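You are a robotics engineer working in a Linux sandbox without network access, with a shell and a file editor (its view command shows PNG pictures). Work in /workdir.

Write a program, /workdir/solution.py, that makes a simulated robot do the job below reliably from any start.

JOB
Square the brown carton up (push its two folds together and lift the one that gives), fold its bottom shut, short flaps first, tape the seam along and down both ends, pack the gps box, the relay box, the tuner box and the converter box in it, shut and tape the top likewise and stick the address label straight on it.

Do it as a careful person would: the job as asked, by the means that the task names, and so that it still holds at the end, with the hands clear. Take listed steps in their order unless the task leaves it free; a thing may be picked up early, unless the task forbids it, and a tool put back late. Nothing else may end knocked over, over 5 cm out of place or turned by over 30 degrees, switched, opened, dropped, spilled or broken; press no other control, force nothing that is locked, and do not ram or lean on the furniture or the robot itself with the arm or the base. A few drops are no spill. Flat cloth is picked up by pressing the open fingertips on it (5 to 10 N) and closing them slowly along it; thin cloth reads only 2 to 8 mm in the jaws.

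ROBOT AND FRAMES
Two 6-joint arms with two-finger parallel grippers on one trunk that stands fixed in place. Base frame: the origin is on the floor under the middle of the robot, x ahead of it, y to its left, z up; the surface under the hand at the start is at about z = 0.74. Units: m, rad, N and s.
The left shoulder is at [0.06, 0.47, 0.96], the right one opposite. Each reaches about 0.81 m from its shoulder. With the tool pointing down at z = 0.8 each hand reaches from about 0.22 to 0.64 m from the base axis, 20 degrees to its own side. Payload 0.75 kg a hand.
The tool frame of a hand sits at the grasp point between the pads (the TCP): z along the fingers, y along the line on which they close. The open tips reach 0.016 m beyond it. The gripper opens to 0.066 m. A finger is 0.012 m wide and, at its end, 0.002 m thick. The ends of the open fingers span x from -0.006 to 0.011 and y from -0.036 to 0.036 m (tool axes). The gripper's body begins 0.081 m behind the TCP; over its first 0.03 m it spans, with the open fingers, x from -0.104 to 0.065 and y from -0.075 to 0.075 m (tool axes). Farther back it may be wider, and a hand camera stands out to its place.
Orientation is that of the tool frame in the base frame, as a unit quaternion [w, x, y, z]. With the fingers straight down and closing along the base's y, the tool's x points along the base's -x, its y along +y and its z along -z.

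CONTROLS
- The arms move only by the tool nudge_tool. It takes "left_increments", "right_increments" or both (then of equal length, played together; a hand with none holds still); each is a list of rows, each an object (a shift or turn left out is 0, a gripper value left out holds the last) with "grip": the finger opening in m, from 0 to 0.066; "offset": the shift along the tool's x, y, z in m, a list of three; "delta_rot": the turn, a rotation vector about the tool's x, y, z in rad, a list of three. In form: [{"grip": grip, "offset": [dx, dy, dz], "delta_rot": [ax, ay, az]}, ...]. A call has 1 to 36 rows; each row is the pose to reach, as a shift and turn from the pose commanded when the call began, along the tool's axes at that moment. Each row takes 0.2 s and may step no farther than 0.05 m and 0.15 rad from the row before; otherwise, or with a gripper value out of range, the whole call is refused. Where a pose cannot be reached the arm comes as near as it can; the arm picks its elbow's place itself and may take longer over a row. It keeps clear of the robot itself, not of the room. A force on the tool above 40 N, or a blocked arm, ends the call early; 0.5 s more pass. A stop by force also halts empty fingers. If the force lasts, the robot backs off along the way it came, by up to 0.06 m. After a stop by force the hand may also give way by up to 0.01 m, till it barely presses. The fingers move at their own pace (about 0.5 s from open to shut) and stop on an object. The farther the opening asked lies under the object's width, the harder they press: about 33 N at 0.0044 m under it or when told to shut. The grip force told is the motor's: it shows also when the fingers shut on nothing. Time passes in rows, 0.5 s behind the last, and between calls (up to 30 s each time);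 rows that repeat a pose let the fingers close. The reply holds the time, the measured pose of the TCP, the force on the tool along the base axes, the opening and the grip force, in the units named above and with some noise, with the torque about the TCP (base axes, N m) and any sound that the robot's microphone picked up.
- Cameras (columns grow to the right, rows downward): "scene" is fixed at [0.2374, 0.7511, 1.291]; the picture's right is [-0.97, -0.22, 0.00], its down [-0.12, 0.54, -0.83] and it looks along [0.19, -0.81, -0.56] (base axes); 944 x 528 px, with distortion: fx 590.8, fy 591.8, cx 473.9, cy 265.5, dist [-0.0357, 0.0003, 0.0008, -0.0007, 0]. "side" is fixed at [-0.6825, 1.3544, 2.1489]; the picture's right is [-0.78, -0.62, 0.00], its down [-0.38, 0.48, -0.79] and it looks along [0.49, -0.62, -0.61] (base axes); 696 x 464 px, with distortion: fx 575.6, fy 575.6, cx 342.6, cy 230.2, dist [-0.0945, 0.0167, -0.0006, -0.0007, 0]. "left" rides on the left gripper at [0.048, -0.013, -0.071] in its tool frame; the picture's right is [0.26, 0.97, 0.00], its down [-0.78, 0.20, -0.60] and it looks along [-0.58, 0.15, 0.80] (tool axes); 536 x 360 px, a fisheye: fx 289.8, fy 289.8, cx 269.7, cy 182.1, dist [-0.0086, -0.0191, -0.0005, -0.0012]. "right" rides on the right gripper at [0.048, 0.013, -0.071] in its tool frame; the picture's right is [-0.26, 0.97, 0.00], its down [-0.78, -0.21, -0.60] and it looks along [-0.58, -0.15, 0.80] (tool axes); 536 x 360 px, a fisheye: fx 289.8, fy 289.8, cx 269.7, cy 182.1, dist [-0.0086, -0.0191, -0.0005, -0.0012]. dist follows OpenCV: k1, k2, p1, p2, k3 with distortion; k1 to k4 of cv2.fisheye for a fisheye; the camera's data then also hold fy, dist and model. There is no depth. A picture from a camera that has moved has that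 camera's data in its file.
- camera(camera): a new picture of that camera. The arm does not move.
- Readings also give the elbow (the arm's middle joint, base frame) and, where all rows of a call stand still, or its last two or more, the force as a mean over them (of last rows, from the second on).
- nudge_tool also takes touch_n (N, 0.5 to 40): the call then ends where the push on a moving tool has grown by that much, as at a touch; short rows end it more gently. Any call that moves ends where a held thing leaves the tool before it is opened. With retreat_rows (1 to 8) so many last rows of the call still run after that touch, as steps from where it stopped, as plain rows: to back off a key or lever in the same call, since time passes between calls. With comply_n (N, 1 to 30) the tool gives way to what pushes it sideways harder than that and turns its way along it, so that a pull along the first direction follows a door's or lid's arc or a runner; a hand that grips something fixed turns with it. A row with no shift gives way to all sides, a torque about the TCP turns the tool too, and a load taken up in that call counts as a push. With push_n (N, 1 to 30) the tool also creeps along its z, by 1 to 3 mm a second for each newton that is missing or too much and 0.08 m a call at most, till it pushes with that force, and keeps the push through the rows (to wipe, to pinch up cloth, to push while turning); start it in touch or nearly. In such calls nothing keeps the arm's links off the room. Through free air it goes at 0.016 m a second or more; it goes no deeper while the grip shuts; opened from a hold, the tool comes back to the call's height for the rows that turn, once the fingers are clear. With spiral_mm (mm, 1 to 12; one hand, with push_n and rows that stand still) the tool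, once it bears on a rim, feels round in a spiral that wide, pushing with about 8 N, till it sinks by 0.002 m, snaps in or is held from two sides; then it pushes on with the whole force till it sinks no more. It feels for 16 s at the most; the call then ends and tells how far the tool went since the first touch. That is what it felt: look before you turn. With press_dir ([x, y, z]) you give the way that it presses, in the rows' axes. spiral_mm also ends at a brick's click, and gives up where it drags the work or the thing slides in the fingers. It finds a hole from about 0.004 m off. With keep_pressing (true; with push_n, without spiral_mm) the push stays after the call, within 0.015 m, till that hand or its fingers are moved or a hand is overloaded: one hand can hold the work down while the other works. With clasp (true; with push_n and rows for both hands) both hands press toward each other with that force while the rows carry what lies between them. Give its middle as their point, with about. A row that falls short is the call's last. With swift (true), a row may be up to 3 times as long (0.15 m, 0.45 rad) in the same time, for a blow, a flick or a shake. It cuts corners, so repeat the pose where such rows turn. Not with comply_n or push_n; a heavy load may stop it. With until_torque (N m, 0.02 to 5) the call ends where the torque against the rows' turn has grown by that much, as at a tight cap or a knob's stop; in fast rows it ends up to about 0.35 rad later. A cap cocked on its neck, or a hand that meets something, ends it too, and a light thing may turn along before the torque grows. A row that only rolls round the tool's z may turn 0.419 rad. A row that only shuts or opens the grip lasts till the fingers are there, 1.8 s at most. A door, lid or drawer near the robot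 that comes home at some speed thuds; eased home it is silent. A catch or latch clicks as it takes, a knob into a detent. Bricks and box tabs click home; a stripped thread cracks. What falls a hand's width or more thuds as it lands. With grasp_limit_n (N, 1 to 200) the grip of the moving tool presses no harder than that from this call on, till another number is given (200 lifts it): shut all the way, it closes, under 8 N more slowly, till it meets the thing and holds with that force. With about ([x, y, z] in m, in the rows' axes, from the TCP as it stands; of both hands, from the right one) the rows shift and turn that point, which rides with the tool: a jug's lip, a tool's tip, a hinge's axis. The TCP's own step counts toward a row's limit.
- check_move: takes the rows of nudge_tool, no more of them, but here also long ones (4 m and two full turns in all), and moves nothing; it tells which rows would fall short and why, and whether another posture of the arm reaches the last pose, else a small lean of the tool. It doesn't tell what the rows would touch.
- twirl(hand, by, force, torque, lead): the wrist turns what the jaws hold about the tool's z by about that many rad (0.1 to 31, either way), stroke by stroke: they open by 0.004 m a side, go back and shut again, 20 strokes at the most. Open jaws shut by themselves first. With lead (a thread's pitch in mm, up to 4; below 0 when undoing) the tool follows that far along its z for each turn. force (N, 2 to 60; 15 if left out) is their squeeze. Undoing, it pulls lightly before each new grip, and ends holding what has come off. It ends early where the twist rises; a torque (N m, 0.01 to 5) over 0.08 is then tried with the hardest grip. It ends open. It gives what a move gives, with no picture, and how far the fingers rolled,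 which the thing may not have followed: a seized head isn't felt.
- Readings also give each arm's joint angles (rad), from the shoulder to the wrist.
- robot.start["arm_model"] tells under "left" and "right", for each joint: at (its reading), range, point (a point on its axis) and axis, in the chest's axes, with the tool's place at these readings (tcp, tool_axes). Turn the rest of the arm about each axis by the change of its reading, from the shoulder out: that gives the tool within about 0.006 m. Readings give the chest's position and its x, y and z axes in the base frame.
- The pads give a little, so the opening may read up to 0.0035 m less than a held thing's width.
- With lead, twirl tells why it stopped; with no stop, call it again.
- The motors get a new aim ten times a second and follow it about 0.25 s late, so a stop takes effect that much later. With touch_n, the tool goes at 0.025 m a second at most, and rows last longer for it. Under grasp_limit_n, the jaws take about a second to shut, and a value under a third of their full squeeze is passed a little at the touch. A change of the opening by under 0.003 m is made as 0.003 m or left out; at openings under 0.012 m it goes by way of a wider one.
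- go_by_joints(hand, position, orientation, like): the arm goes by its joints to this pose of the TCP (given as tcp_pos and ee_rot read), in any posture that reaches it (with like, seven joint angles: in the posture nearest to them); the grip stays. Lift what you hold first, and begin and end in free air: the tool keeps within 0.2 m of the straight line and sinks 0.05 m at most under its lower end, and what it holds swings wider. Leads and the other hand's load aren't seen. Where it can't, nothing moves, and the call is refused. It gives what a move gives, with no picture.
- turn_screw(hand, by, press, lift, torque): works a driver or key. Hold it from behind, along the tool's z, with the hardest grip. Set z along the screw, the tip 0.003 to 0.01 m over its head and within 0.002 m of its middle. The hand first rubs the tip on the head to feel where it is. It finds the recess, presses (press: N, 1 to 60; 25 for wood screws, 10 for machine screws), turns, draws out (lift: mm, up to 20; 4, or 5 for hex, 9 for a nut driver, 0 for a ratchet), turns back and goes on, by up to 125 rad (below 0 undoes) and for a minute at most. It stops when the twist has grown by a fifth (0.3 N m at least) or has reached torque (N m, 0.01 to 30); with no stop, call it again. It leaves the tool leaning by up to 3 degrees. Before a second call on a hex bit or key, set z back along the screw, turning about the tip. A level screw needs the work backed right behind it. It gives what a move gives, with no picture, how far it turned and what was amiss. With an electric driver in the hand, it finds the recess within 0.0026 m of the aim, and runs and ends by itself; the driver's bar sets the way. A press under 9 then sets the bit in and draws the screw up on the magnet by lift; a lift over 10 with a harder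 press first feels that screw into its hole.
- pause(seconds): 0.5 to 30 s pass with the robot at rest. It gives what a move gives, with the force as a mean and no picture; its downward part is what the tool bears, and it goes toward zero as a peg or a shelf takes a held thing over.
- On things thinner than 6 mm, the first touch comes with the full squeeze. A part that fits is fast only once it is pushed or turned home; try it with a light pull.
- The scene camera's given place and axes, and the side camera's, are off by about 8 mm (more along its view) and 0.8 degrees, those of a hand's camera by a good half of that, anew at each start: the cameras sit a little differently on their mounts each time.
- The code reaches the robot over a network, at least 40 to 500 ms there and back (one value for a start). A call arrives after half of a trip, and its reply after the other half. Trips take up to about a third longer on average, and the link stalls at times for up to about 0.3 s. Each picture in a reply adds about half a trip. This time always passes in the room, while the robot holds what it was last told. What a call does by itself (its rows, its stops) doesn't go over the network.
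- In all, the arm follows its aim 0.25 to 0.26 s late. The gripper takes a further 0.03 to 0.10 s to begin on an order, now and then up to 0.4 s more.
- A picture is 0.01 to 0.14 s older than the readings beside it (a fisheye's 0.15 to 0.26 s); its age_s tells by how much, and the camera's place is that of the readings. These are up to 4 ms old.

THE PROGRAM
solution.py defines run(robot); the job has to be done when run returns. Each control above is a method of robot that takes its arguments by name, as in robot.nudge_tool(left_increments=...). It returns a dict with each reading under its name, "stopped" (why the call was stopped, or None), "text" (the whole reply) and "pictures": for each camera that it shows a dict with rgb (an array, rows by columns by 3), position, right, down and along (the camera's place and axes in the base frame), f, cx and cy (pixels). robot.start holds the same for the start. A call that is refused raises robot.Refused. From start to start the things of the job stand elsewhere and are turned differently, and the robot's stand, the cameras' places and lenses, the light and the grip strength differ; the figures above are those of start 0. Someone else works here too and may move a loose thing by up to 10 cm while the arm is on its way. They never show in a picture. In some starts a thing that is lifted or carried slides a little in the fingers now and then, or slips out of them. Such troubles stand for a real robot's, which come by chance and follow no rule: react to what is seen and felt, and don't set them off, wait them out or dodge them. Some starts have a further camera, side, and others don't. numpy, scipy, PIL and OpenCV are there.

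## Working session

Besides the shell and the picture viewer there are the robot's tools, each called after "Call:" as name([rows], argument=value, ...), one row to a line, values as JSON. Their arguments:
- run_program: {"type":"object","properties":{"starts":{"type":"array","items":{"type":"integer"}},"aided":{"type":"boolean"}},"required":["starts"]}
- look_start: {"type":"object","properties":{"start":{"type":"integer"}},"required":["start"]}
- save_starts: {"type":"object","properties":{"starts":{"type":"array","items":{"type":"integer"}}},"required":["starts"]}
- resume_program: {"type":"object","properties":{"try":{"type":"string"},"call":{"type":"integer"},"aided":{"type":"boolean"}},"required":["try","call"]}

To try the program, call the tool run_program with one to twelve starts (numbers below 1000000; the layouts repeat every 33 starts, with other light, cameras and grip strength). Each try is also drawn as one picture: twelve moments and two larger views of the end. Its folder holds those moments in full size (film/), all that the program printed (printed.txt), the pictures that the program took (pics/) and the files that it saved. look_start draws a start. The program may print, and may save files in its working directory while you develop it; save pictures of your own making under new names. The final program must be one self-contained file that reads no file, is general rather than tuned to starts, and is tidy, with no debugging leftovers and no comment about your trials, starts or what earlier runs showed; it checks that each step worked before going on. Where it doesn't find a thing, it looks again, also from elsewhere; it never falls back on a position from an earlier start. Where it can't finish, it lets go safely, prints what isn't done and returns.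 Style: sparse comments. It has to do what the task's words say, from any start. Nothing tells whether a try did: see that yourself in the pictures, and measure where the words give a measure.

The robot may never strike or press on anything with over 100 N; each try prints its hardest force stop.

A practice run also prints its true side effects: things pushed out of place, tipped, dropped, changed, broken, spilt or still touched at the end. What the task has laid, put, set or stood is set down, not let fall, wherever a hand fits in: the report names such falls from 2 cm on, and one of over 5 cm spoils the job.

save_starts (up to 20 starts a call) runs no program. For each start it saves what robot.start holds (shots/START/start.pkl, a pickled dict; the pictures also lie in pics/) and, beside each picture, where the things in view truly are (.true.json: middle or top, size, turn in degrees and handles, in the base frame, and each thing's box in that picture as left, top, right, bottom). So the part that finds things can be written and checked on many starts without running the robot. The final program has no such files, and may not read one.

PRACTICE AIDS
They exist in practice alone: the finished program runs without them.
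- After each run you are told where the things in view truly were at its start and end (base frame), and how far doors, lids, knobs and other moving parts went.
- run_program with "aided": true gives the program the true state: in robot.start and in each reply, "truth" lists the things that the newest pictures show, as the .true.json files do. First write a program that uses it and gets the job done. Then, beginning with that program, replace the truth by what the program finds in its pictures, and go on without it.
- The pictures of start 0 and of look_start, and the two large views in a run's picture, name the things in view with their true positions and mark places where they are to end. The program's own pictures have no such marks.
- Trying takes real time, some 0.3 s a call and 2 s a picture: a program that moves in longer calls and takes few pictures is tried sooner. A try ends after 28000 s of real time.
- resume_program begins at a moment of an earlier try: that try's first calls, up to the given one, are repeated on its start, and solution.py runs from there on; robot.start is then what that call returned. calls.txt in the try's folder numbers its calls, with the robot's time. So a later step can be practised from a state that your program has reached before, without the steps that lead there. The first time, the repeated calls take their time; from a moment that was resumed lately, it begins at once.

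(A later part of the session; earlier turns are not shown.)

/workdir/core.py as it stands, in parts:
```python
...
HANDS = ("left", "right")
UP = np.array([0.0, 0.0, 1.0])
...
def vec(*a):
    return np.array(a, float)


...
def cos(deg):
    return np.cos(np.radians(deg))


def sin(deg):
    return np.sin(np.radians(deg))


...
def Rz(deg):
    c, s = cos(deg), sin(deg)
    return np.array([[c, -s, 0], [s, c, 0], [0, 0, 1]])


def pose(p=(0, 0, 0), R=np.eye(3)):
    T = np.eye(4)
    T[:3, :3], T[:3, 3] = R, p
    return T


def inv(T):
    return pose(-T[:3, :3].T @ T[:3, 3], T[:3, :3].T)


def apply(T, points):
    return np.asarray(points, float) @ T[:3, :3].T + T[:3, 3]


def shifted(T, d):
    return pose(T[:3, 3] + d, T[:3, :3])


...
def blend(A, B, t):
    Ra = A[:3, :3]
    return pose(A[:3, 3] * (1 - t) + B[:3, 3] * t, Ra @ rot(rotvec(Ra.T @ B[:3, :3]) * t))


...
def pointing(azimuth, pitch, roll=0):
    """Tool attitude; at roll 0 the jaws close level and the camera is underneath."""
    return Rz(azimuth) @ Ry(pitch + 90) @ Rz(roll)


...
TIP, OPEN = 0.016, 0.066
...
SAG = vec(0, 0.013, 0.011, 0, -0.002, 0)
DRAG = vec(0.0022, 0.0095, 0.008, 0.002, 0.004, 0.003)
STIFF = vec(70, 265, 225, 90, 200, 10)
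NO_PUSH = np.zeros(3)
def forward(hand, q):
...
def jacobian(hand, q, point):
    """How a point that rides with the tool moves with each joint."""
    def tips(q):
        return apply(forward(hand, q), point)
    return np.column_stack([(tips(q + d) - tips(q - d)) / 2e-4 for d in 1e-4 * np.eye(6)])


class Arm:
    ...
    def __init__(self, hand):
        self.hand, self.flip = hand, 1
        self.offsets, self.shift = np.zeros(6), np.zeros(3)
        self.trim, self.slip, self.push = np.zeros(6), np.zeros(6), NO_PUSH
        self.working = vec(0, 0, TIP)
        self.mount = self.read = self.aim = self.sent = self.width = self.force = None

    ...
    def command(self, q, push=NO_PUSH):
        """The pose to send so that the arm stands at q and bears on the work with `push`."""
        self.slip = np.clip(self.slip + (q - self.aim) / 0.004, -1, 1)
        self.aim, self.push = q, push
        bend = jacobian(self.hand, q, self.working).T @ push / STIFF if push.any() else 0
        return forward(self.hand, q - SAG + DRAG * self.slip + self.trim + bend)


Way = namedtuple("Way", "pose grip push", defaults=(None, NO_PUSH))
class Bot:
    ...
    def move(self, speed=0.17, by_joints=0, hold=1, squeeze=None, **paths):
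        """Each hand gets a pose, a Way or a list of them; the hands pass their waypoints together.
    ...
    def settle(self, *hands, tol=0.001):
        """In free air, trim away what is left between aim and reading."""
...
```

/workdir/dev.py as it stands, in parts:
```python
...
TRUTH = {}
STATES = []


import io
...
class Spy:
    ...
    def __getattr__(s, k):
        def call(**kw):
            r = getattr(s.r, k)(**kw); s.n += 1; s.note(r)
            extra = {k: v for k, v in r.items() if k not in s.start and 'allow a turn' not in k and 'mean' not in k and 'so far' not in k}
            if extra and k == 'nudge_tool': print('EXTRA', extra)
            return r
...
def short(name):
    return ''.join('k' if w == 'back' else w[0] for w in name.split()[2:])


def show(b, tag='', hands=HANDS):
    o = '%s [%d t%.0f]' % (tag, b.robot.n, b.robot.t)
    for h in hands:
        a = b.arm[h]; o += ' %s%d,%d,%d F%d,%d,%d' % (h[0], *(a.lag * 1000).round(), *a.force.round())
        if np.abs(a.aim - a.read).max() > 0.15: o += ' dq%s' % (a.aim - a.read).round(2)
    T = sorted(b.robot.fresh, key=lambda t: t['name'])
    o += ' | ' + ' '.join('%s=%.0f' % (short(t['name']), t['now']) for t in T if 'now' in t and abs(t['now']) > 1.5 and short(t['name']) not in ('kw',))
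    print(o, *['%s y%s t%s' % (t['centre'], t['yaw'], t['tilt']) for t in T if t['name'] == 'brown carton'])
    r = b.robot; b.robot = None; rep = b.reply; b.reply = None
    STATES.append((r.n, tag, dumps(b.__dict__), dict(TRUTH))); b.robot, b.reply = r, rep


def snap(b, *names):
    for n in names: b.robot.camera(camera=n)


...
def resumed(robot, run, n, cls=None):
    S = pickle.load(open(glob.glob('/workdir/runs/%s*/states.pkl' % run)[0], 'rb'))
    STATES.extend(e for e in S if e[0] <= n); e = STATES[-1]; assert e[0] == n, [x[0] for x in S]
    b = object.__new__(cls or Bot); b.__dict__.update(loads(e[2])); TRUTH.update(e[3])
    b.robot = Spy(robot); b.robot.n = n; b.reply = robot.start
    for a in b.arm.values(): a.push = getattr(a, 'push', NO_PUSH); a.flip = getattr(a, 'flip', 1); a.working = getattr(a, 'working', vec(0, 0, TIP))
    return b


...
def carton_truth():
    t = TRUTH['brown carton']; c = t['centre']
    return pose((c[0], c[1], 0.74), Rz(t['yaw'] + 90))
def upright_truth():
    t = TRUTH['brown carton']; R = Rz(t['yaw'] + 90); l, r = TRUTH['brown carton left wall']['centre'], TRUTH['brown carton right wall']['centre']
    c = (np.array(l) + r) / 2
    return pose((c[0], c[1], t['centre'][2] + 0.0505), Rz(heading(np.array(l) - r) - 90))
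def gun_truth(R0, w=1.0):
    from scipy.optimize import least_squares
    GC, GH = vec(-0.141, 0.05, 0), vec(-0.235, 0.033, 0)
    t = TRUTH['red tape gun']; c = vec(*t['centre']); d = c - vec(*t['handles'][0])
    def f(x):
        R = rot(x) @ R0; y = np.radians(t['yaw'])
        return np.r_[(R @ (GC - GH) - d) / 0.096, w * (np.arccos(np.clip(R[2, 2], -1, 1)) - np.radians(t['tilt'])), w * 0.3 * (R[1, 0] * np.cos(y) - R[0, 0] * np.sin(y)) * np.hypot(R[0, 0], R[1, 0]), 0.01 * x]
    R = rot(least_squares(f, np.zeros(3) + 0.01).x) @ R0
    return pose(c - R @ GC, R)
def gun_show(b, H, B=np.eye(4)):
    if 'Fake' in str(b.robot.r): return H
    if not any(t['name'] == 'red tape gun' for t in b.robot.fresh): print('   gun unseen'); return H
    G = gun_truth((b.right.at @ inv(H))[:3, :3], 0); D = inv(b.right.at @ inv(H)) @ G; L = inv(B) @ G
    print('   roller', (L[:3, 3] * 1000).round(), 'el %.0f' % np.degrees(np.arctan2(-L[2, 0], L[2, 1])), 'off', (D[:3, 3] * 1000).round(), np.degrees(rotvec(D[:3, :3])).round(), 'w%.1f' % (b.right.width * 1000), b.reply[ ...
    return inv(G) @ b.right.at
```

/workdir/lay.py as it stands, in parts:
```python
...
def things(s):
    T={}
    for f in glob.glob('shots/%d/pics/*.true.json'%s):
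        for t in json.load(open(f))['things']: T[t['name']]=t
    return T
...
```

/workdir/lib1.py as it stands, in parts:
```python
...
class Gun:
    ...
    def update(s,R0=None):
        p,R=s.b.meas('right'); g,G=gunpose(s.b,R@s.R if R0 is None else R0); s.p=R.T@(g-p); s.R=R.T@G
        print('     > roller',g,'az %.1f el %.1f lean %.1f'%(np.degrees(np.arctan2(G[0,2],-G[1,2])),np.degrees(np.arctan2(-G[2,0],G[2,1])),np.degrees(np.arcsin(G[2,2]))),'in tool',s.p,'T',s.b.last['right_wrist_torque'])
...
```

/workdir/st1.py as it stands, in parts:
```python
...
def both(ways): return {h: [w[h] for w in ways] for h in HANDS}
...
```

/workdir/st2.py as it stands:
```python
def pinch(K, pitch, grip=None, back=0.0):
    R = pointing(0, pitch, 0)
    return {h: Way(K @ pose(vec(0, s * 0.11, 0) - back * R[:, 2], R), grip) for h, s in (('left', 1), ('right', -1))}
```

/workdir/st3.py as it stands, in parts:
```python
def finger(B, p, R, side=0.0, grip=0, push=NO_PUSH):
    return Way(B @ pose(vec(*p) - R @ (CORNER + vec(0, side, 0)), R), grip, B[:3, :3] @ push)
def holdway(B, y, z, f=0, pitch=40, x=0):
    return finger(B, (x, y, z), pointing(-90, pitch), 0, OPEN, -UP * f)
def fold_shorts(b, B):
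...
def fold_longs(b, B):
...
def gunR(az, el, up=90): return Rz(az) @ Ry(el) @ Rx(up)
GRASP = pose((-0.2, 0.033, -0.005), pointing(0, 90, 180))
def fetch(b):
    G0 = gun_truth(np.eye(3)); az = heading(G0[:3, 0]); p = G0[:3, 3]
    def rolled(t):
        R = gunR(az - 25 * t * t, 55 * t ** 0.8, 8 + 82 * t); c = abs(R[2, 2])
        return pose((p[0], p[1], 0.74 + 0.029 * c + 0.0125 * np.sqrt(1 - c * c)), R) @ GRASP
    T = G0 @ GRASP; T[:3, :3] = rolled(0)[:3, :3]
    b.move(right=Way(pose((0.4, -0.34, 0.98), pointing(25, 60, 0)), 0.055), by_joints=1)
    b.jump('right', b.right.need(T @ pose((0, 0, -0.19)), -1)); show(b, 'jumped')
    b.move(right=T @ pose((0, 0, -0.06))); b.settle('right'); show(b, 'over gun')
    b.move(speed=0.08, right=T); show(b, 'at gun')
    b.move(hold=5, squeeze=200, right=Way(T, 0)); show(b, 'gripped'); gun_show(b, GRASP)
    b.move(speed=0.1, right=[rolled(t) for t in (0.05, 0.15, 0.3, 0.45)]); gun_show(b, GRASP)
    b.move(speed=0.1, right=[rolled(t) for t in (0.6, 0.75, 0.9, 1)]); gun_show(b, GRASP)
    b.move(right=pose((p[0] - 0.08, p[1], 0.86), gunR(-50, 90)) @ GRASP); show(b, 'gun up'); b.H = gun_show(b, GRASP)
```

View /workdir/v/a.png

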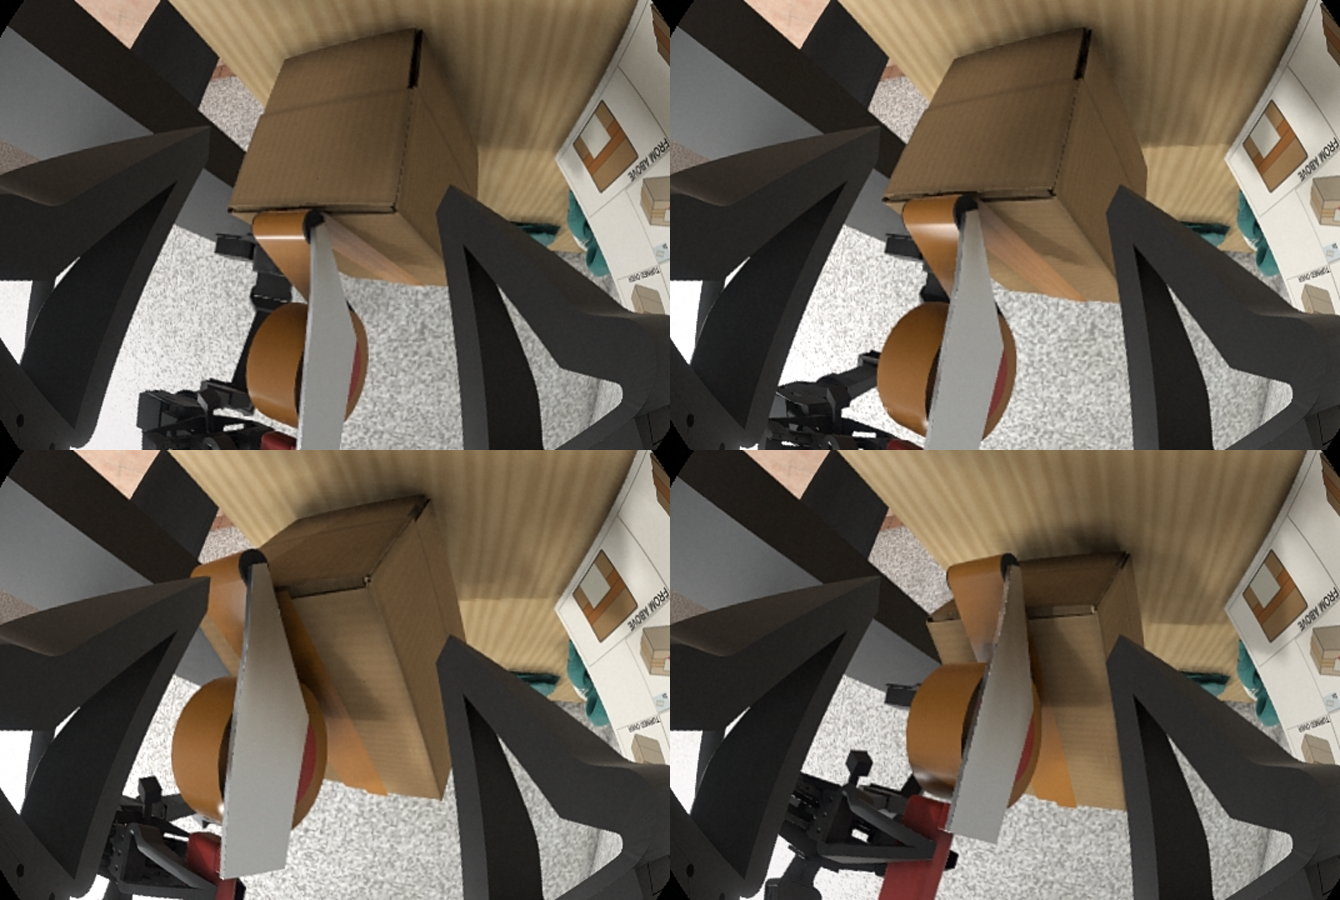

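```bash
cd /workdir
cat lay.py; python3 - <<'E'
import lay,numpy as np
for s in range(33):
    T=lay.things(s)
    def f(n):
        t=T.get(n)
        return '%4.0f %4.0f %4.0f'%(t['centre'][0]*1000,t['centre'][1]*1000,t['yaw']) if t else '   -    -    -'
    print('%2d'%s,'|'.join(f(n) for n in ('brown carton','red tape gun','black order tray','address label','carton leaflet')))
print({n:(t.get('size')) for n,t in lay.things(0).items() if 'flap' not in n and 'wall' not in n})
E
```

```text
import json,glob
from kin import *
def things(s):
    T={}
    for f in glob.glob('shots/%d/pics/*.true.json'%s):
        for t in json.load(open(f))['things']: T[t['name']]=t
    return T
if __name__=='__main__':
  for s in range(33):
    T=things(s); o='%2d '%s
    for n in ['brown carton','red tape gun','label feeder','black order tray','carton leaflet']:
        t=T.get(n); o+=' | '+('%.3f %.3f %4.0f'%(t['centre'][0],t['centre'][1],t['yaw']) if t else '-')
    print(o)
  print(list(things(0)))
  for n in ['red tape gun','label feeder','carton leaflet']: print(things(0)[n])
 0  408  -13  -90|   -    -    -| 409  299  -81| 342 -528  -90|   -    -    -
 1  462   41  -86| 431 -304   -2| 430  321  106| 335 -519 -104|   -    -    -
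 2  441  -91  -72| 544 -408   -6|   -    -    -| 356 -589  -78|   -    -    -
 3  408  -13  -90|   -    -    -| 417  337  149| 342 -528  -90|   -    -    -
 4  407    9  -67|   -    -    -| 428  305   -9| 326 -479  -83|   -    -    -
 5  408   37  -90|   -    -    -| 428  371  -86| 342 -478  -90|   -    -    -
 6  452   61  -92|   -    -    -| 521  390   72| 421 -525  -96|   -    -    -
 7  374   21  -82| 448 -290   -8|   -    -    -| 333 -476  -84|   -    -    -
 8  479   61  -84|   -    -    -| 503  346   75| 444 -521  -84|   -    -    -
 9  496   20  -86| 559 -290   -7| 532  320   17| 410 -482 -100|   -    -    -
10  401   36  -80|   -    -    -| 427  328 -167| 373 -498  -95|   -    -    -
11  449   25  -98|   -    -    -| 464  337  146| 358 -545 -102|   -    -    -
12  452   27  -91|   -    -    -| 522  364   24| 432 -503 -113|   -    -    -
13  456   22  -82|   -    -    -| 430  394   78| 346 -504  -94|   -    -    -
14  410   -9  -94|   -    -    -| 409  336   87| 330 -518  -92|   -    -    -
15  408  -63  -90|   -    -    -| 358  266 -178| 342 -578  -90|   -    -    -
16  479   68  -99|   -    -    -| 527  384  126| 404 -479 -104|   -    -    -
17  479   36  -91|   -    -    -| 533  348  -39| 448 -494  -85|   -    -    -
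18  408   37  -90|   -    -    -| 414  322 -119| 342 -478  -90|   -    -    -
19  405   36  -89|   -    -    -| 473  339 -178| 371 -496  -83|   -    -    -
20  379   19  -94|   -    -    -| 432  359  154| 328 -473  -96|   -    -    -
21  411   30  -74|   -    -    -| 413  378  -21| 346 -498  -72|   -    -    -
22  362   55  -78|   -    -    -| 429  394 -164| 338 -482 -121|   -    -    -
23  362   28  -66|   -    -    -| 434  351 -136| 327 -485 -113|   -    -    -
24  490   31 -100|   -    -    -|   -    -    -| 401 -503  -95|   -    -    -
25  404   39  -77|   -    -    -| 462  375  -20| 377 -506  -72|   -    -    -
26  402   56  -92|   -    -    -| 422  354  132| 336 -515  -97|   -    -    -
27  348   38  -92|   -    -    -| 388  370  -10| 332 -503  -86|   -    -    -
28  421   -9  -76|   -    -    -| 481  294  -95| 384 -556  -79|   -    -    -
29  458   37  -90|   -    -    -|   -    -    -| 392 -478  -90|   -    -    -
30  404  -30  -76| 413 -374    0|   -    -    -| 318 -558 -104|   -    -    -
31  388   38 -103|   -    -    -| 423  354   28| 328 -511  -75|   -    -    -
32  465   43  -97|   -    -    -| 512  382 -139| 424 -515  -81|   -    -    -
{'brown carton': [0.22, 0.101, 0.004], 'gps box': [0.056, 0.052, 0.032], 'brown carton inside': [0.208, 0.138], 'relay box': [0.052, 0.078, 0.026], 'tuner box': [0.036, 0.098, 0.024], 'converter box': [0.046, 0.07, 0.036], 'address label': [0.076, 0.114, 0.0], 'black order tray': [0.2, 0.27, 0.014]}
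```

```bash
cd /workdir; cat e6.py; cat runs/047_start34/printed.txt | cut -c1-170; sed -n '/^@safe/,$p' runs/044_start34/solution.py | tail -20; cat runs/044_start34/printed.txt | cut -c1-170 | head -30
```

```text
@safe
def run(robot):
    b = resumed(robot, '044', 29)
    C = carton_truth(); th = TRUTH['brown carton left wall']['now']
    P0 = C @ pose((-0.1265 + 0.012, -0.075 * cos(th), 0.0035 + 0.075 * sin(th)))
    b.move(right=shifted(b.right.goal, vec(0, -0.1, 0.1)))
    p0 = 48
    b.move(by_joints=1, **pinch(shifted(P0, UP * 0.1), p0, 0.05, 0.07)); show(b, 'by')
    b.move(**both([pinch(P0, p0, None, 0.05)])); b.settle(*HANDS); show(b, 'before'); snap(b, 'left')
    b.move(speed=0.08, **pinch(P0, p0)); show(b, 'at')
    b.move(hold=8, squeeze=3, **pinch(P0, p0, 0)); show(b, 'shut'); print([b.reply[h + '_gripper_' + k] for h in HANDS for k in ('width', 'force')])
    P1 = pose((0.40, -0.03, 0.74 + 0.253 - 0.012), Rz(10))
    def at(t, dz=0):
        a = 90 * t
        K = blend(P0, P1, 1 - cos(a)); K[2, 3] = 0.74 + 0.241 * sin(a) + 0.078 * cos(a) + dz
        return pinch(K, p0 + (85 - p0) * t)
    for ts in ((0.1, 0.2, 0.3), (0.4, 0.5, 0.6), (0.7, 0.8, 0.9, 1)):
        b.move(speed=0.1, **both([at(t, 0.025 * min(1, t * 3)) for t in ts])); show(b, 'up'); print([b.reply[h + '_gripper_' + k] for h in HANDS for k in ('width', 'force')])
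    snap(b, 'scene')
    b.move(speed=0.05, **at(1, -0.002)); show(b, 'set')
    b.move(hold=3, squeeze=200, **pinch(P1, 85, 0.04)); show(b, 'open')
    b.move(**pinch(P1, 70, 0.04, 0.05)); show(b, 'off')
    snap(b, 'scene')
by [31 t61] l2,1,0 F0,3,0 r1,-1,-1 F1,4,0 | lw=85 rw=85 [0.41, -0.031, 0.742] y-86.0 t0
before [34 t64] l0,-1,2 F0,0,2 r0,-1,0 F-1,-1,2 | lw=85 rw=85 [0.41, -0.031, 0.742] y-86.0 t0
at [36 t66] l-1,0,0 F0,3,1 r0,-1,0 F-2,-3,2 | lw=85 rw=85 [0.41, -0.031, 0.742] y-86.0 t0
shut [37 t71] l-3,1,0 F-1,1,3 r-1,-2,0 F-1,-3,0 | lbf=2 lw=89 rbf=3 rw=89 [0.411, -0.035, 0.742] y-86.0 t0
[0.0033, 5.2, 0.0039, 2.7]
up [38 t74] l0,-1,3 F0,0,-2 r0,0,1 F0,1,-4 | lw=89 rw=89 [0.364, -0.037, 0.812] y-85.0 t34
[0.0033, 3.1, 0.0036, 1.8]
up [39 t75] l0,-1,0 F-3,5,-2 r1,1,2 F-3,-4,-2 | lw=90 rw=90 [0.309, -0.04, 0.867] y-84.0 t72
[0.0033, 2.6, 0.0036, 1.8]
up [40 t77] l1,-1,1 F-4,6,-2 r1,1,1 F-5,-4,-3 | lw=90 rw=90 [0.336, -0.039, 0.879] y-80.0 t87
[0.0033, 2.8, 0.0033, 4.8]
set [42 t79] l-1,-1,-2 F1,-1,5 r-1,1,-1 F0,0,6 | lw=90 rw=90 [0.333, -0.04, 0.866] y-80.0 t90
open [43 t80] l0,-2,1 F-3,4,-1 r0,1,3 F-2,-2,-1 | lw=90 rw=90 [0.334, -0.04, 0.866] y-80.0 t90
off [44 t82] l1,0,3 F3,-6,2 r1,-1,3 F4,4,0 | lw=90 rw=90 [0.334, -0.04, 0.866] y-80.0 t90
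@safe
def run(robot):
    b = resumed(robot, '029', 8); snap(b, 'scene')
    square(b)
    C = carton_truth(); th = TRUTH['brown carton left wall']['now']
    K0 = C @ pose((0, -0.075 * cos(th), 0.0035 + 0.075 * sin(th)))
    K1 = pose((0.43, -0.06, 0.74 + 0.1265 + 0.002), Rz(10))
    b.move(right=shifted(b.right.goal, vec(0, -0.1, 0.05)))
    turn(b, K0, K1, -30, 60, 0.74 + 0.16); snap(b, 'scene')
down [13 t22] l lag[ 3 -2 -1] F[-6  7 22] r lag[ 1 -2 -2] F[-1  1  4] | lw=2 [0.411, 0.049, 0.742] y-89.0 t0
close up [14 t24] l lag[-2 -3 -1] F[ 0  2 13] r lag[ 0 -4 -1] F[-3 -6  2] | lw=2 [0.41, 0.062, 0.742] y-88.0 t0
table [15 t25] l lag[-1 -2  0] F[-1  1 14] r lag[-2 -3 -1] F[-2 -1  8] | lw=2 [0.41, 0.061, 0.743] y-88.0 t0
preload [19 t30] l lag[-5 -7  0] F[-1  4 16] r lag[-9 10  2] F[ 4 -3 -2] | lw=2 [0.411, 0.065, 0.742] y-89.0 t0
0.0048197985484057515
push 20 2.2 [21 t35] l lag[ -7 -11   0] F[-5 15 13] r lag[ 1 -4  0] F[  1 -17  -2] | lw=11 [0.412, 0.07, 0.742] y-89.0 t0
push 20 10.7 [22 t37] l lag[ -7 -11   0] F[-3 17 12] r lag[ 1 -5 -1] F[  0 -18   4] | lw=29 [0.412, 0.069, 0.742] y-89.0 t0
arc30 [23 t39] l lag[-7 -7  2] F[ 3  6 -3] r lag[0 0 0] F[ 0 -7  1] | lw=30 [0.412, 0.065, 0.742] y-89.0 t0
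arc64 [24 t41] l lag[-6 -7  0] F[-4 11  2] r lag[-2  6  4] F[ 2 -4  5] | lw=63 [0.413, -0.006, 0.743] y-89.0 t1
arc80 [25 t42] l lag[-1 -2  5] F[ 4  2 -4] r lag[-3  6  0] F[-2 -5  6] | lw=86 [0.411, -0.033, 0.751] y-87.0 t5
left away [26 t45] l lag[0 0 1] F[ 1  1 -2] r lag[-4  5  0] F[-2 -3 10] | lw=90 [0.409, -0.029, 0.742] y-86.0 t0
arc120 [27 t48] l lag[0 0 0] F[ 1 -1 -1] r lag[-1  0  0] F[-4 -2  5] | lw=122 [0.409, -0.029, 0.742] y-86.0 t0
arc135 [28 t51] l lag[-1  0 -1] F[2 0 0] r lag[-7  6 -2] F[-3 -5  8] | lw=135 [0.415, -0.03, 0.742] y-86.0 t0
off [29 t54] l lag[-1  0 -2] F[ 1  0 -1] r lag[1 0 4] F[4 2 0] | lw=85 [0.41, -0.031, 0.742] y-86.0 t0
by [32 t64] l lag[-2  1 -2] F[ 0 -1  1] r lag[-1  0 -1] F[ 4  1 -2] | lw=85 [0.41, -0.031, 0.742] y-86.0 t0
/ 3)
            ~~~~~~~~~~~~~~~~^^^^^^^^^^^^^^^^^^^^^^^^^^^^^
  File "solution.py", line 265, in rows_needed
    qs = [leg(t) for t in np.linspace(0, 1, 7)]
          ~~~^^^
  File "solution.py", line 261, in <lambda>
    return lambda t: arm.need(blend(T0, T, t))
                     ~~~~~~~~^^^^^^^^^^^^^^^^^
  File "solution.py", line 170, in need
    raise Failed("the %s hand cannot reach %s" % (self.hand, T[:3, 3].round(3)))
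<run_path>.Failed: the left hand cannot reach [0.396 0.13  0.902]
```

```bash
cd /workdir; cat >> st2.py <<'E'
def stand_up(b, P1):
    C = carton_truth(); th = TRUTH['brown carton left wall']['now']
    P0 = C @ pose((-0.1265 + 0.012, -0.075 * cos(th), 0.0035 + 0.075 * sin(th)))
    b.move(right=shifted(b.right.goal, vec(0, -0.1, 0.1)))
    p0 = 48
    b.move(by_joints=1, **pinch(shifted(P0, UP * 0.1), p0, 0.05, 0.07))
    b.move(**both([pinch(P0, p0, None, 0.05)])); b.settle(*HANDS)
    b.move(speed=0.08, **pinch(P0, p0))
    b.move(hold=8, squeeze=3, **pinch(P0, p0, 0))
    def at(t, dz=0):
        a = 90 * t
        K = blend(P0, P1, 1 - cos(a)); K[2, 3] = 0.74 + 0.241 * sin(a) + 0.078 * cos(a) + dz
        return pinch(K, p0 + (85 - p0) * t)
    b.move(speed=0.1, **both([at(t, 0.025 * min(1, t * 3)) for t in np.arange(1, 11) / 10]))
    b.move(speed=0.05, **at(1, -0.002))
    b.move(hold=3, squeeze=200, **pinch(P1, 85, 0.04))
    b.move(**pinch(P1, 70, 0.04, 0.05)); show(b, 'stands')
E
python3 - <<'E'
s=open('core.py').read()
s=s.replace("        self.working = vec(0, 0, TIP)\n","        self.working, self.burden = vec(0, 0, TIP), None\n")
s=s.replace("""        bend = jacobian(self.hand, q, self.working).T @ push / STIFF if push.any() else 0
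        return forward(self.hand, q - SAG + DRAG * self.slip + self.trim + bend)""","""        torque = jacobian(self.hand, q, self.working).T @ push if push.any() else 0
        if self.burden:
            weight, centre = self.burden
            torque = torque + jacobian(self.hand, q, centre)[2] * weight
        return forward(self.hand, q - SAG + DRAG * self.slip + self.trim + torque / STIFF)""")
open('core.py','w').write(s)
s=open('dev.py').read()
s=s.replace("a.flip = getattr(a, 'flip', 1);","a.flip = getattr(a, 'flip', 1); a.burden = getattr(a, 'burden', None);")
s=s.replace("if k not in s.start and 'allow","if (k not in s.start or k == 'heard') and 'allow")
s=s.replace("if extra and k == 'nudge_tool': print('EXTRA', extra)","if extra and k == 'nudge_tool': print('EXTRA', *extra.values())")
s=s.replace("""    o += ' | ' + ' '.join('%s=%.0f' % (short(t['name']), t['now']) for t in T if 'now' in t and abs(t['now']) > 1.5 and short(t['name']) not in ('kw',))
    print(o, *['%s y%s t%s' % (t['centre'], t['yaw'], t['tilt']) for t in T if t['name'] == 'brown carton'])""","""    w = {short(t['name']): '%s=%.0f' % (short(t['name']), t['now']) for t in T if 'now' in t and short(t['name']) not in ('kw', 'rw')}
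    w.update({'c': '%d,%d,%d y%d t%d' % (*np.round(np.array(t['centre']) * 1000), t['yaw'], t['tilt']) for t in T if t['name'] == 'brown carton'})
    print(o, '|', *[v for k, v in w.items() if SHOWN.get(k, k + '=0') != v.replace('-0', '0')]); SHOWN.update({k: v.replace('-0', '0') for k, v in w.items()})""").replace("STATES = []\n","STATES = []\nSHOWN = {}\n")
open('dev.py','w').write(s)
s=open('st3.py').read()
s=s.replace("GRASP = pose((-0.2,","GRASP = pose((-0.192,")
s=s.replace("; show(b, 'jumped')","").replace("; show(b, 'over gun')","").replace("; show(b, 'at gun')","")
s=s.replace("""show(b, 'gripped'); gun_show(b, GRASP)
    b.move(speed=0.1, right=[rolled(t) for t in (0.05, 0.15, 0.3, 0.45)]); gun_show(b, GRASP)
    b.move(speed=0.1, right=[rolled(t) for t in (0.6, 0.75, 0.9, 1)]); gun_show(b, GRASP)
""","""show(b, 'gripped')
    b.move(speed=0.1, right=[rolled(t) for t in (0.05, 0.15, 0.3, 0.45, 0.6, 0.75, 0.9, 1)])
    b.right.trim *= 0; b.right.burden = 3.5, apply(inv(GRASP), (-0.115, 0.05, 0)); b.right.working = inv(GRASP)[:3, 3]
""")
s+='''def tape1(b, B):
    def G(y, z, el, f=NO_PUSH): return Way(B @ pose((0, y, z), gunR(-90, el)) @ b.H, push=B[:3, :3] @ f)
    def say(t): show(b, t, ['right']); gun_show(b, b.H, B)
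    def corner(a, el, f): return G(-0.111 - 0.0125 * cos(a), 0.002 + 0.0125 * sin(a), el, vec(0, cos(a), -sin(a)) * f)
    b.move(right=[G(-0.17, -0.02, 110), G(-0.14, -0.05, 135)]); say('at wall'); b.H = gun_show(b, b.H, B)
    b.move(speed=0.04, right=G(-0.124, -0.05, 135, vec(0, 6, 0))); say('on wall')
    b.move(speed=0.04, right=G(-0.124, -0.01, 132, vec(0, 5, 1))); say('up wall')
    b.move(speed=0.04, right=[corner(0, 130, 4), corner(45, 125, 4), corner(90, 120, 4)]); say('corner')
    b.move(speed=0.05, right=[G(-0.095, 0.0145, 115, -UP * 8), G(0, 0.0145, 95, -UP * 8)]); say('along')
    b.move(left=[holdway(B, 0.065, 0.015), holdway(B, 0.1, 0.025), finger(B, (0.056, 0.07, 0.025), pointing(-135, 35))])
    b.move(speed=0.06, left=finger(B, (0.056, 0.06, 0.003), pointing(-135, 35), push=-UP * 18)); show(b, 'held')
    b.move(speed=0.05, right=G(0.095, 0.0145, 55, -UP * 8)); say('end')
'''
open('st3.py','w').write(s)
E
cat > e7.py <<'E'
@safe
def run(robot):
    b = resumed(robot, '044', 29)
    stand_up(b, pose((0.415, -0.062, 0.74 + 0.253 - 0.012), Rz(20)))
    B = upright_truth() if 'Fake' not in str(robot) else pose((0.42, -0.06, 0.9165), Rz(22))
    fold_shorts(b, B)
    B = upright_truth() if 'Fake' not in str(robot) else B
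    fold_longs(b, B); fetch(b)
    B = upright_truth() if 'Fake' not in str(robot) else B
    b.B = B; tape1(b, B); snap(b, 'scene')
E
./mk st1.py st2.py st3.py e7.py; python3 dry.py 044 29 | cut -c1-150 | grep -v ' F0,0,0'
```

```text
(no output)
```

Call:
resume_program(try="044_start34", call=29, aided=true)

```text
start 34: the program ran to its end; ended at 81 s after 11 calls; force stops 0; side effects: none; picture: runs/072_start34/film.png
truly, at the start (base frame, m): brown carton middle [0.462, 0.041, 0.742], turned -86.0 degrees; gps box middle [0.508, 0.296, 0.76], turned 106.0 degrees; brown carton inside top [0.418, 0.038, 0.818], turned -86.0 degrees; relay box middle [0.475, 0.381, 0.757], turned 106.0 degrees; tuner box middle [0.39, 0.26, 0.756], turned 106.0 degrees; converter box middle [0.358, 0.347, 0.762], turned 106.0 degrees; address label middle [0.334, -0.519, 0.815], turned -104.0 degrees; brown carton back bottom flap middle [0.385, -0.115, 0.751], turned to 0.0 degrees (shut 90.0, open 0.0); brown carton front bottom flap middle [0.373, 0.034, 0.742], turned to 0.0 degrees (shut 90.0, open 0.0); brown carton left bottom flap middle [0.375, 0.07, 0.748], turned to 0.0 degrees (shut 90.0, open 0.0); brown carton right bottom flap middle [0.392, -0.15, 0.744], turned to -0.0 degrees (shut 90.0, open 0.0); black order tray middle [0.43, 0.321, 0.747], turned 106.0 degrees; brown carton back wall middle [0.474, -0.108, 0.751], turned to 178.0 degrees (shut 90.0, open 0.0); brown carton left wall middle [0.459, 0.076, 0.748], turned to 2.0 degrees (shut 90.0, open 0.0); brown carton left top flap middle [0.544, 0.083, 0.748], turned to 0.0 degrees (shut 90.0, open 0.0); brown carton back top flap middle [0.562, -0.101, 0.751], turned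 to 0.0 degrees (shut 90.0, open 0.0)
truly, at the end (base frame, m): brown carton middle [0.353, -0.081, 0.866], turned -70.0 degrees; gps box middle [0.508, 0.296, 0.76], turned 106.0 degrees; brown carton inside top [0.425, -0.055, 0.911], turned -70.0 degrees; relay box middle [0.475, 0.381, 0.757], turned 106.0 degrees; tuner box middle [0.39, 0.26, 0.756], turned 106.0 degrees; converter box middle [0.358, 0.347, 0.762], turned 106.0 degrees; address label middle [0.334, -0.519, 0.815], turned -104.0 degrees; brown carton left bottom flap middle [0.387, 0.049, 0.951], turned to 0.5 degrees (shut 90.0, open 0.0); brown carton right bottom flap middle [0.464, -0.16, 0.951], turned to 0.1 degrees (shut 90.0, open 0.0); brown carton front bottom flap middle [0.353, -0.081, 0.955], turned to 0.4 degrees (shut 90.0, open 0.0); brown carton left wall middle [0.387, 0.05, 0.866], turned to 89.6 degrees (shut 90.0, open 0.0); brown carton right wall middle [0.464, -0.16, 0.866], turned to 89.6 degrees (shut 90.0, open 0.0); brown carton back bottom flap middle [0.498, -0.03, 0.955], turned to 0.1 degrees (shut 90.0, open 0.0); brown carton back wall middle [0.498, -0.029, 0.866], turned to 90.4 degrees (shut 90.0, open 0.0); brown carton left top flap middle [0.387, 0.05, 0.782], turned to 0.0 degrees (shut 90.0, open 0.0); brown carton right top flap middle [0.464, -0.161, 0.782], turned to -0.0 degrees (shut 90.0, open 0.0)
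truly, parts that move: brown carton back bottom flap turns from 90 (shut) to 0 (open) degrees: 0 at the start, 0 to 0.1 on the way, 0.1 at the end; brown carton front bottom flap turns from 90 (shut) to 0 (open) degrees: 0 at the start, 0 to 0.4 on the way, 0.4 at the end; brown carton left bottom flap turns from 90 (shut) to 0 (open) degrees: 0 at the start, 0 to 2.1 on the way, 0.5 at the end; brown carton right bottom flap turns from 90 (shut) to 0 (open) degrees: -0 at the start, -0 to 3.6 on the way, 0.1 at the end; brown carton back wall turns from 90 (shut) to 0 (open) degrees: 178 at the start, 45 to 178 on the way, 90.4 at the end; brown carton left wall turns from 90 (shut) to 0 (open) degrees: 2 at the start, 2 to 135 on the way, 89.6 at the end; brown carton left top flap turns from 90 (shut) to 0 (open) degrees: 0 at the start, 0 to 0 on the way, 0 at the end; brown carton back top flap turns from 90 (shut) to 0 (open) degrees: 0 at the start, 0 to 0.4 on the way, 0.4 at the end
stands [40 t80] l0,-1,6 F0,-1,-1 r0,-1,4 F3,4,1 | ftf=1 lw=90 353,-81,866 y-70 t90
['381,run', '551,run', '391,upright_truth'] KeyError: 'brown carton right wall'
```

```bash
cd /workdir; python3 - <<'E'
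s=open('dev.py').read()
a=s.index('def upright_truth'); e=s.index('def gun_truth')
s=s[:a]+'''def upright_truth():
    t = TRUTH['brown carton']; R = Rz(t['yaw'] + 90); lw = TRUTH['brown carton left wall']
    if t['tilt'] < 45 or t['centre'][2] < 0.78: return pose((0.42, -0.06, 0.9165), Rz(22))
    c = t['centre'] + R @ vec(0.0768, -0.075 * cos(lw['now']), 0)
    k = TRUTH['brown carton back wall']['centre']
    return pose((c[0], c[1], t['centre'][2] + 0.0505), R)
'''+s[e:]
open('dev.py','w').write(s)
E
cat > e7.py <<'E'
@safe
def run(robot):
    b = resumed(robot, '072', 40)
    fold_shorts(b, upright_truth())
    fold_longs(b, upright_truth()); fetch(b)
    b.B = upright_truth(); tape1(b, b.B); snap(b, 'scene')
E
./mk st1.py st2.py st3.py e7.py; python3 dry.py 072 40 | cut -c1-150 | grep -v ' F0,0,0'
```

```text
(no output)
```

Call:
resume_program(try="072_start34", call=40, aided=true)

```text
start 34: the program ran to its end; ended at 174 s after 32 calls; force stops 1, the hardest at 40 N; side effects: pc carton front bottom is still touched; pc gun is still touched; picture: runs/073_start34/film.png
truly, at the start (base frame, m): brown carton middle [0.462, 0.041, 0.742], turned -86.0 degrees; gps box middle [0.508, 0.296, 0.76], turned 106.0 degrees; brown carton inside top [0.418, 0.038, 0.818], turned -86.0 degrees; relay box middle [0.475, 0.381, 0.757], turned 106.0 degrees; tuner box middle [0.39, 0.26, 0.756], turned 106.0 degrees; converter box middle [0.358, 0.347, 0.762], turned 106.0 degrees; address label middle [0.334, -0.519, 0.815], turned -104.0 degrees; brown carton back bottom flap middle [0.385, -0.115, 0.751], turned to 0.0 degrees (shut 90.0, open 0.0); brown carton front bottom flap middle [0.373, 0.034, 0.742], turned to 0.0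 degrees (shut 90.0, open 0.0); brown carton left bottom flap middle [0.375, 0.07, 0.748], turned to 0.0 degrees (shut 90.0, open 0.0); brown carton right bottom flap middle [0.392, -0.15, 0.744], turned to -0.0 degrees (shut 90.0, open 0.0); black order tray middle [0.43, 0.321, 0.747], turned 106.0 degrees; brown carton back wall middle [0.474, -0.108, 0.751], turned to 178.0 degrees (shut 90.0, open 0.0); brown carton left wall middle [0.459, 0.076, 0.748], turned to 2.0 degrees (shut 90.0, open 0.0); brown carton left top flap middle [0.544, 0.083, 0.748], turned to 0.0 degrees (shut 90.0, open 0.0); brown carton back top flap middle [0.562, -0.101, 0.751], turned to 0.0 degrees (shut 90.0, open 0.0)
truly, at the end (base frame, m): brown carton middle [0.481, 0.088, 0.864], turned -107.0 degrees; gps box middle [0.508, 0.296, 0.76], turned 106.0 degrees; brown carton inside top [0.554, 0.066, 0.91], turned -107.0 degrees; relay box middle [0.475, 0.381, 0.757], turned 106.0 degrees; tuner box middle [0.39, 0.26, 0.756], turned 106.0 degrees; converter box middle [0.358, 0.347, 0.762], turned 106.0 degrees; address label middle [0.334, -0.519, 0.815], turned -104.0 degrees; brown carton front bottom flap middle [0.488, 0.086, 0.952], turned to 14.0 degrees (shut 90.0, open 0.0); red tape gun middle [0.457, -0.057, 1.034], turned -84.0 degrees; brown carton right bottom flap middle [0.531, -0.001, 0.911], turned to 90.5 degrees (shut 90.0, open 0.0); brown carton back bottom flap middle [0.599, 0.058, 0.939], turned to 53.1 degrees (shut 90.0, open 0.0); brown carton right wall middle [0.523, -0.039, 0.865], turned to 92.2 degrees (shut 90.0, open 0.0); brown carton left bottom flap middle [0.578, 0.139, 0.911], turned to 91.2 degrees (shut 90.0, open 0.0); brown carton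 back wall middle [0.63, 0.049, 0.866], turned to 87.8 degrees (shut 90.0, open 0.0); brown carton front top flap middle [0.471, 0.091, 0.776], turned to -17.9 degrees (shut 90.0, open 0.0); brown carton left wall middle [0.588, 0.175, 0.865], turned to 92.2 degrees (shut 90.0, open 0.0)
truly, parts that move: brown carton back bottom flap turns from 90 (shut) to 0 (open) degrees: 0 at the start, -0.2 to 90.5 on the way, 53.1 at the end; brown carton front bottom flap turns from 90 (shut) to 0 (open) degrees: 0 at the start, -0.1 to 90.4 on the way, 14 at the end; brown carton left bottom flap turns from 90 (shut) to 0 (open) degrees: 0 at the start, 0 to 150.8 on the way, 91.2 at the end; brown carton right bottom flap turns from 90 (shut) to 0 (open) degrees: -0 at the start, -0 to 150 on the way, 90.5 at the end; brown carton back wall turns from 90 (shut) to 0 (open) degrees: 178 at the start, 87.6 to 178 on the way, 87.8 at the end; brown carton left wall turns from 90 (shut) to 0 (open) degrees: 2 at the start, 2 to 92.4 on the way, 92.2 at the end; brown carton left top flap turns from 90 (shut) to 0 (open) degrees: 0 at the start, 0 to 0 on the way, 0 at the end; brown carton back top flap turns from 90 (shut) to 0 (open) degrees: 0 at the start, 0 to 0.6 on the way, 0.6 at the end
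by [42 t89] l0,0,-1 F4,-3,0 r-1,1,2 F-4,-1,0 | lw=90 353,-81,866 y-70 t90
shorts in [43 t94] l2,1,4 F1,-7,1 r4,-5,6 F-4,10,1 | lbf=151 rbf=149 350,-78,866 y-70 t90
shorts off [45 t110] l1,0,4 F0,0,-3 r0,0,6 F0,0,-1 | lbf=92 rbf=91 351,-78,866 y-70 t90
beside [49 t116] l0,0,0 F-3,4,0 r-1,1,4 F1,1,0 | ktf=1 ftf=1
22 [50 t117] l0,1,-7 F-4,2,11 r0,0,-5 F6,3,8 | kbf=16 fbf=16
50 [51 t118] l-14,-6,-3 F0,0,8 r1,1,-15 F0,-3,13 | kbf=39 fbf=52 lw=89 351,-75,866 y-69 t90
90 [52 t120] l-3,0,0 F2,-2,14 r0,1,1 F1,1,13 | kbf=90 fbf=90 lbf=91 lw=88 360,-73,866 y-69 t90
both [53 t124] l8,4,2 F1,-5,28 r1,2,3 F1,0,13 | rbf=93 373,-68,866 y-69 t91
off [54 t126] l8,4,2 F-1,-2,26 r-2,2,0 F0,0,-3 | ftf=-8
gripped [61 t141] l8,4,2 F-1,-1,26 r1,1,1 F-2,-1,5 |
gun up [63 t148] l8,4,2 F-2,-1,28 r-2,1,3 F3,-1,-7 |
   roller [ 498. -357.  855.] el 90 off [ 2.  0. -9.] [-0.  2. -0.] w21.9 [0.07, -0.03, 0.11]
at wall [64 t151] r0,0,0 F0,0,-2 |
   roller [  -2. -139.  -50.] el 135 off [ 0. -1.  2.] [ 0. -0. -0.] w21.9 [-0.17, 0.0, -0.03]
   roller [  -2. -139.  -50.] el 135 off [ 0. -1.  2.] [ 0. -0. -0.] w21.9 [-0.17, 0.0, -0.03]
on wall [65 t153] r-1,1,0 F3,-6,-2 | 373,-67,866 y-69 t91
   roller [   2. -126.  -55.] el 134 off [ 3.  7. -2.] [-0.  1.  2.] w21.9 [-0.64, -0.1, -0.06]
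EXTRA rip
up wall [66 t155] r0,-2,4 F2,-3,-8 |
   roller [   4. -126.  -22.] el 129 off [ 4. 15. -6.] [-0.  2.  4.] w22.5 [-0.51, -0.3, -0.04]
corner [67 t158] r-1,0,14 F1,-1,-8 |
   roller [   9. -127.  -12.] el 114 off [  2.  10. -14.] [-1.  4.  3.] w21.9 [-0.09, -0.16, -0.04]
EXTRA rip, rip
along [68 t163] r-22,26,19 F1,-11,-5 |
   roller [  13. -127.  -10.] el 67 off [  4.  63. -11.] [-1.  4. 19.] w26.7 [-1.08, -0.5, 0.03]
held [70 t170] l-1,1,-32 F-10,9,36 r1,-2,17 F-2,-3,-5 | kbf=53 fbf=21 ftf=-21 lw=92 rbf=90 477,90,862 y-107 t88
EXTRA the force on the tool passed its limit at 40 N (the readings are from after the stop); the commanded pose is now the measured one
['381,run', '554,run', '548,tape1', '265,move', '247,play'] <run_path>.Failed: stopped in row 11 (left hand): the force on the tool passed its limit at 40 N (the readings are from after the stop); the commanded pose is now the measured one
```

```bash
cd /workdir; python3 - <<'E'
s=open('st3.py').read()
a=s.index('def tape1')
s=s[:a]+'''def tape1(b, B):
    def G(y, z, el, f=NO_PUSH): return Way(B @ pose((0, y, z), gunR(-90, el)) @ b.H, push=B[:3, :3] @ f)
    def say(t): show(b, t, ['right']); gun_show(b, b.H, B)
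    if not hasattr(b, 'B'):
        b.move(right=[G(-0.17, -0.02, 110), G(-0.14, -0.05, 135)]); say('at wall'); b.H = gun_show(b, b.H, B)
        b.move(speed=0.04, right=G(-0.124, -0.05, 135, vec(0, 6, 0))); say('on wall')
    b.move(speed=0.04, right=G(-0.124, -0.015, 135, vec(0, 4, 3))); say('up wall')
    b.move(speed=0.05, right=[G(-0.128, 0.0, 133, vec(0, 0, 3)), G(-0.126, 0.03, 128, vec(0, 0, 3))]); say('above'); snap(b, 'left')
    b.move(speed=0.05, right=[G(-0.1, 0.028, 110, vec(0, 2, 2)), G(-0.092, 0.0145, 100, vec(0, 1, -7))]); say('on top'); snap(b, 'left')
    b.move(speed=0.05, right=[G(0, 0.0145, 90, vec(0, 1, -8))]); say('along')
    b.move(left=[holdway(B, 0.065, 0.015), holdway(B, 0.1, 0.025), finger(B, (0.056, 0.07, 0.025), pointing(-135, 35))])
    b.move(speed=0.06, left=finger(B, (0.056, 0.06, 0.003), pointing(-135, 35), push=-UP * 18)); show(b, 'held')
    b.move(speed=0.05, right=G(0.095, 0.0145, 55, -UP * 8)); say('end')
'''
open('st3.py','w').write(s)
E
cat > e7.py <<'E'
@safe
def run(robot):
    b = resumed(robot, '073', 65); tape1(b, b.B); snap(b, 'scene')
E
./mk st1.py st2.py st3.py e7.py; python3 dry.py 073 65 | cut -c1-150 | grep -v ' F0,0,0'
```

```text
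(no output)
```

Call:
resume_program(try="073_start34", call=65, aided=true)

```text
start 34: the program ran to its end; ended at 177 s after 10 calls; force stops 0; side effects: pc carton back bottom is still touched; pc gun is still touched; picture: runs/074_start34/film.png
truly, at the start (base frame, m): brown carton middle [0.462, 0.041, 0.742], turned -86.0 degrees; gps box middle [0.508, 0.296, 0.76], turned 106.0 degrees; brown carton inside top [0.418, 0.038, 0.818], turned -86.0 degrees; relay box middle [0.475, 0.381, 0.757], turned 106.0 degrees; tuner box middle [0.39, 0.26, 0.756], turned 106.0 degrees; converter box middle [0.358, 0.347, 0.762], turned 106.0 degrees; address label middle [0.334, -0.519, 0.815], turned -104.0 degrees; brown carton back bottom flap middle [0.385, -0.115, 0.751], turned to 0.0 degrees (shut 90.0, open 0.0); brown carton front bottom flap middle [0.373, 0.034, 0.742], turned to 0.0 degrees (shut 90.0, open 0.0); brown carton left bottom flap middle [0.375, 0.07, 0.748], turned to 0.0 degrees (shut 90.0, open 0.0); brown carton right bottom flap middle [0.392, -0.15, 0.744], turned to -0.0 degrees (shut 90.0, open 0.0); black order tray middle [0.43, 0.321, 0.747], turned 106.0 degrees; brown carton back wall middle [0.474, -0.108, 0.751], turned to 178.0 degrees (shut 90.0, open 0.0); brown carton left wall middle [0.459, 0.076, 0.748], turned to 2.0 degrees (shut 90.0, open 0.0); brown carton left top flap middle [0.544, 0.083, 0.748], turned to 0.0 degrees (shut 90.0, open 0.0); brown carton back top flap middle [0.562, -0.101, 0.751], turned to 0.0 degrees (shut 90.0, open 0.0)
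truly, at the end (base frame, m): brown carton middle [0.376, -0.043, 0.866], turned -78.0 degrees; gps box middle [0.508, 0.296, 0.76], turned 106.0 degrees; brown carton inside top [0.452, -0.027, 0.911], turned -78.0 degrees; relay box middle [0.475, 0.381, 0.757], turned 106.0 degrees; tuner box middle [0.39, 0.26, 0.756], turned 106.0 degrees; converter box middle [0.358, 0.347, 0.762], turned 106.0 degrees; address label middle [0.334, -0.519, 0.815], turned -104.0 degrees; brown carton left bottom flap middle [0.436, 0.043, 0.912], turned to 91.4 degrees (shut 90.0, open 0.0); brown carton back bottom flap middle [0.49, -0.023, 0.917], turned to 90.4 degrees (shut 90.0, open 0.0); red tape gun middle [0.396, 0.082, 1.074], turned -72.0 degrees; brown carton left wall middle [0.429, 0.081, 0.866], turned to 88.2 degrees (shut 90.0, open 0.0); brown carton front bottom flap middle [0.414, -0.035, 0.917], turned to 90.2 degrees (shut 90.0, open 0.0); brown carton back wall middle [0.528, -0.015, 0.866], turned to 91.8 degrees (shut 90.0, open 0.0); brown carton right bottom flap middle [0.469, -0.101, 0.912], turned to 91.8 degrees (shut 90.0, open 0.0); brown carton left top flap middle [0.429, 0.081, 0.781], turned to 0.0 degrees (shut 90.0, open 0.0); brown carton back top flap middle [0.527, -0.015, 0.778], turned to 0.4 degrees (shut 90.0, open 0.0)
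truly, parts that move: brown carton back bottom flap turns from 90 (shut) to 0 (open) degrees: 0 at the start, -0.2 to 90.5 on the way, 90.4 at the end; brown carton front bottom flap turns from 90 (shut) to 0 (open) degrees: 0 at the start, -0.1 to 90.4 on the way, 90.2 at the end; brown carton left bottom flap turns from 90 (shut) to 0 (open) degrees: 0 at the start, 0 to 150.8 on the way, 91.4 at the end; brown carton right bottom flap turns from 90 (shut) to 0 (open) degrees: -0 at the start, -0 to 150 on the way, 91.8 at the end; brown carton back wall turns from 90 (shut) to 0 (open) degrees: 178 at the start, 90.3 to 178 on the way, 91.8 at the end; brown carton left wall turns from 90 (shut) to 0 (open) degrees: 2 at the start, 2 to 89.7 on the way, 88.2 at the end; brown carton left top flap turns from 90 (shut) to 0 (open) degrees: 0 at the start, 0 to 0 on the way, 0 at the end; brown carton back top flap turns from 90 (shut) to 0 (open) degrees: 0 at the start, 0 to 1.2 on the way, 0.4 at the end
EXTRA rip
up wall [66 t155] r-1,-2,0 F2,-3,-8 | kbf=90 fbf=90 ftf=-8 lbf=91 lw=88 rbf=93 373,-67,866 y-69 t91
   roller [  10. -125.  -22.] el 133 off [ 4. 13. -8.] [-0.  3.  4.] w22.2 [-0.63, -0.33, 0.01]
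above [67 t158] r-1,0,-2 F2,0,-7 |
   roller [  10. -128.   27.] el 127 off [ 3. 12. -9.] [-0.  3.  4.] w22.2 [-0.16, 0.0, 0.06]
EXTRA rip
on top [69 t162] r0,0,2 F-2,-4,3 |
   roller [  6. -88.  13.] el 101 off [ 1.  0. -7.] [-0.  2.  0.] w21.6 [0.31, 0.24, 0.07]
EXTRA rip, rip, rip
along [71 t165] r-1,-1,1 F-1,-5,5 |
   roller [ 2.  5. 13.] el 91 off [ 0. -3. -2.] [-0.  1. -0.] w21.6 [0.12, 0.17, 0.14]
EXTRA rip
held [73 t172] l-1,0,0 F0,0,20 r2,-4,1 F1,-1,4 | ktf=1 rbf=92 377,-43,866 y-78 t90
EXTRA rip
end [74 t177] r-3,0,5 F-1,-7,3 | ktf=0 376,-43,866 y-78 t90
   roller [-6. 89. 15.] el 53 off [-2.  5.  7.] [ 0. -1.  2.] w21.9 [-0.51, -0.3, 0.12]
```

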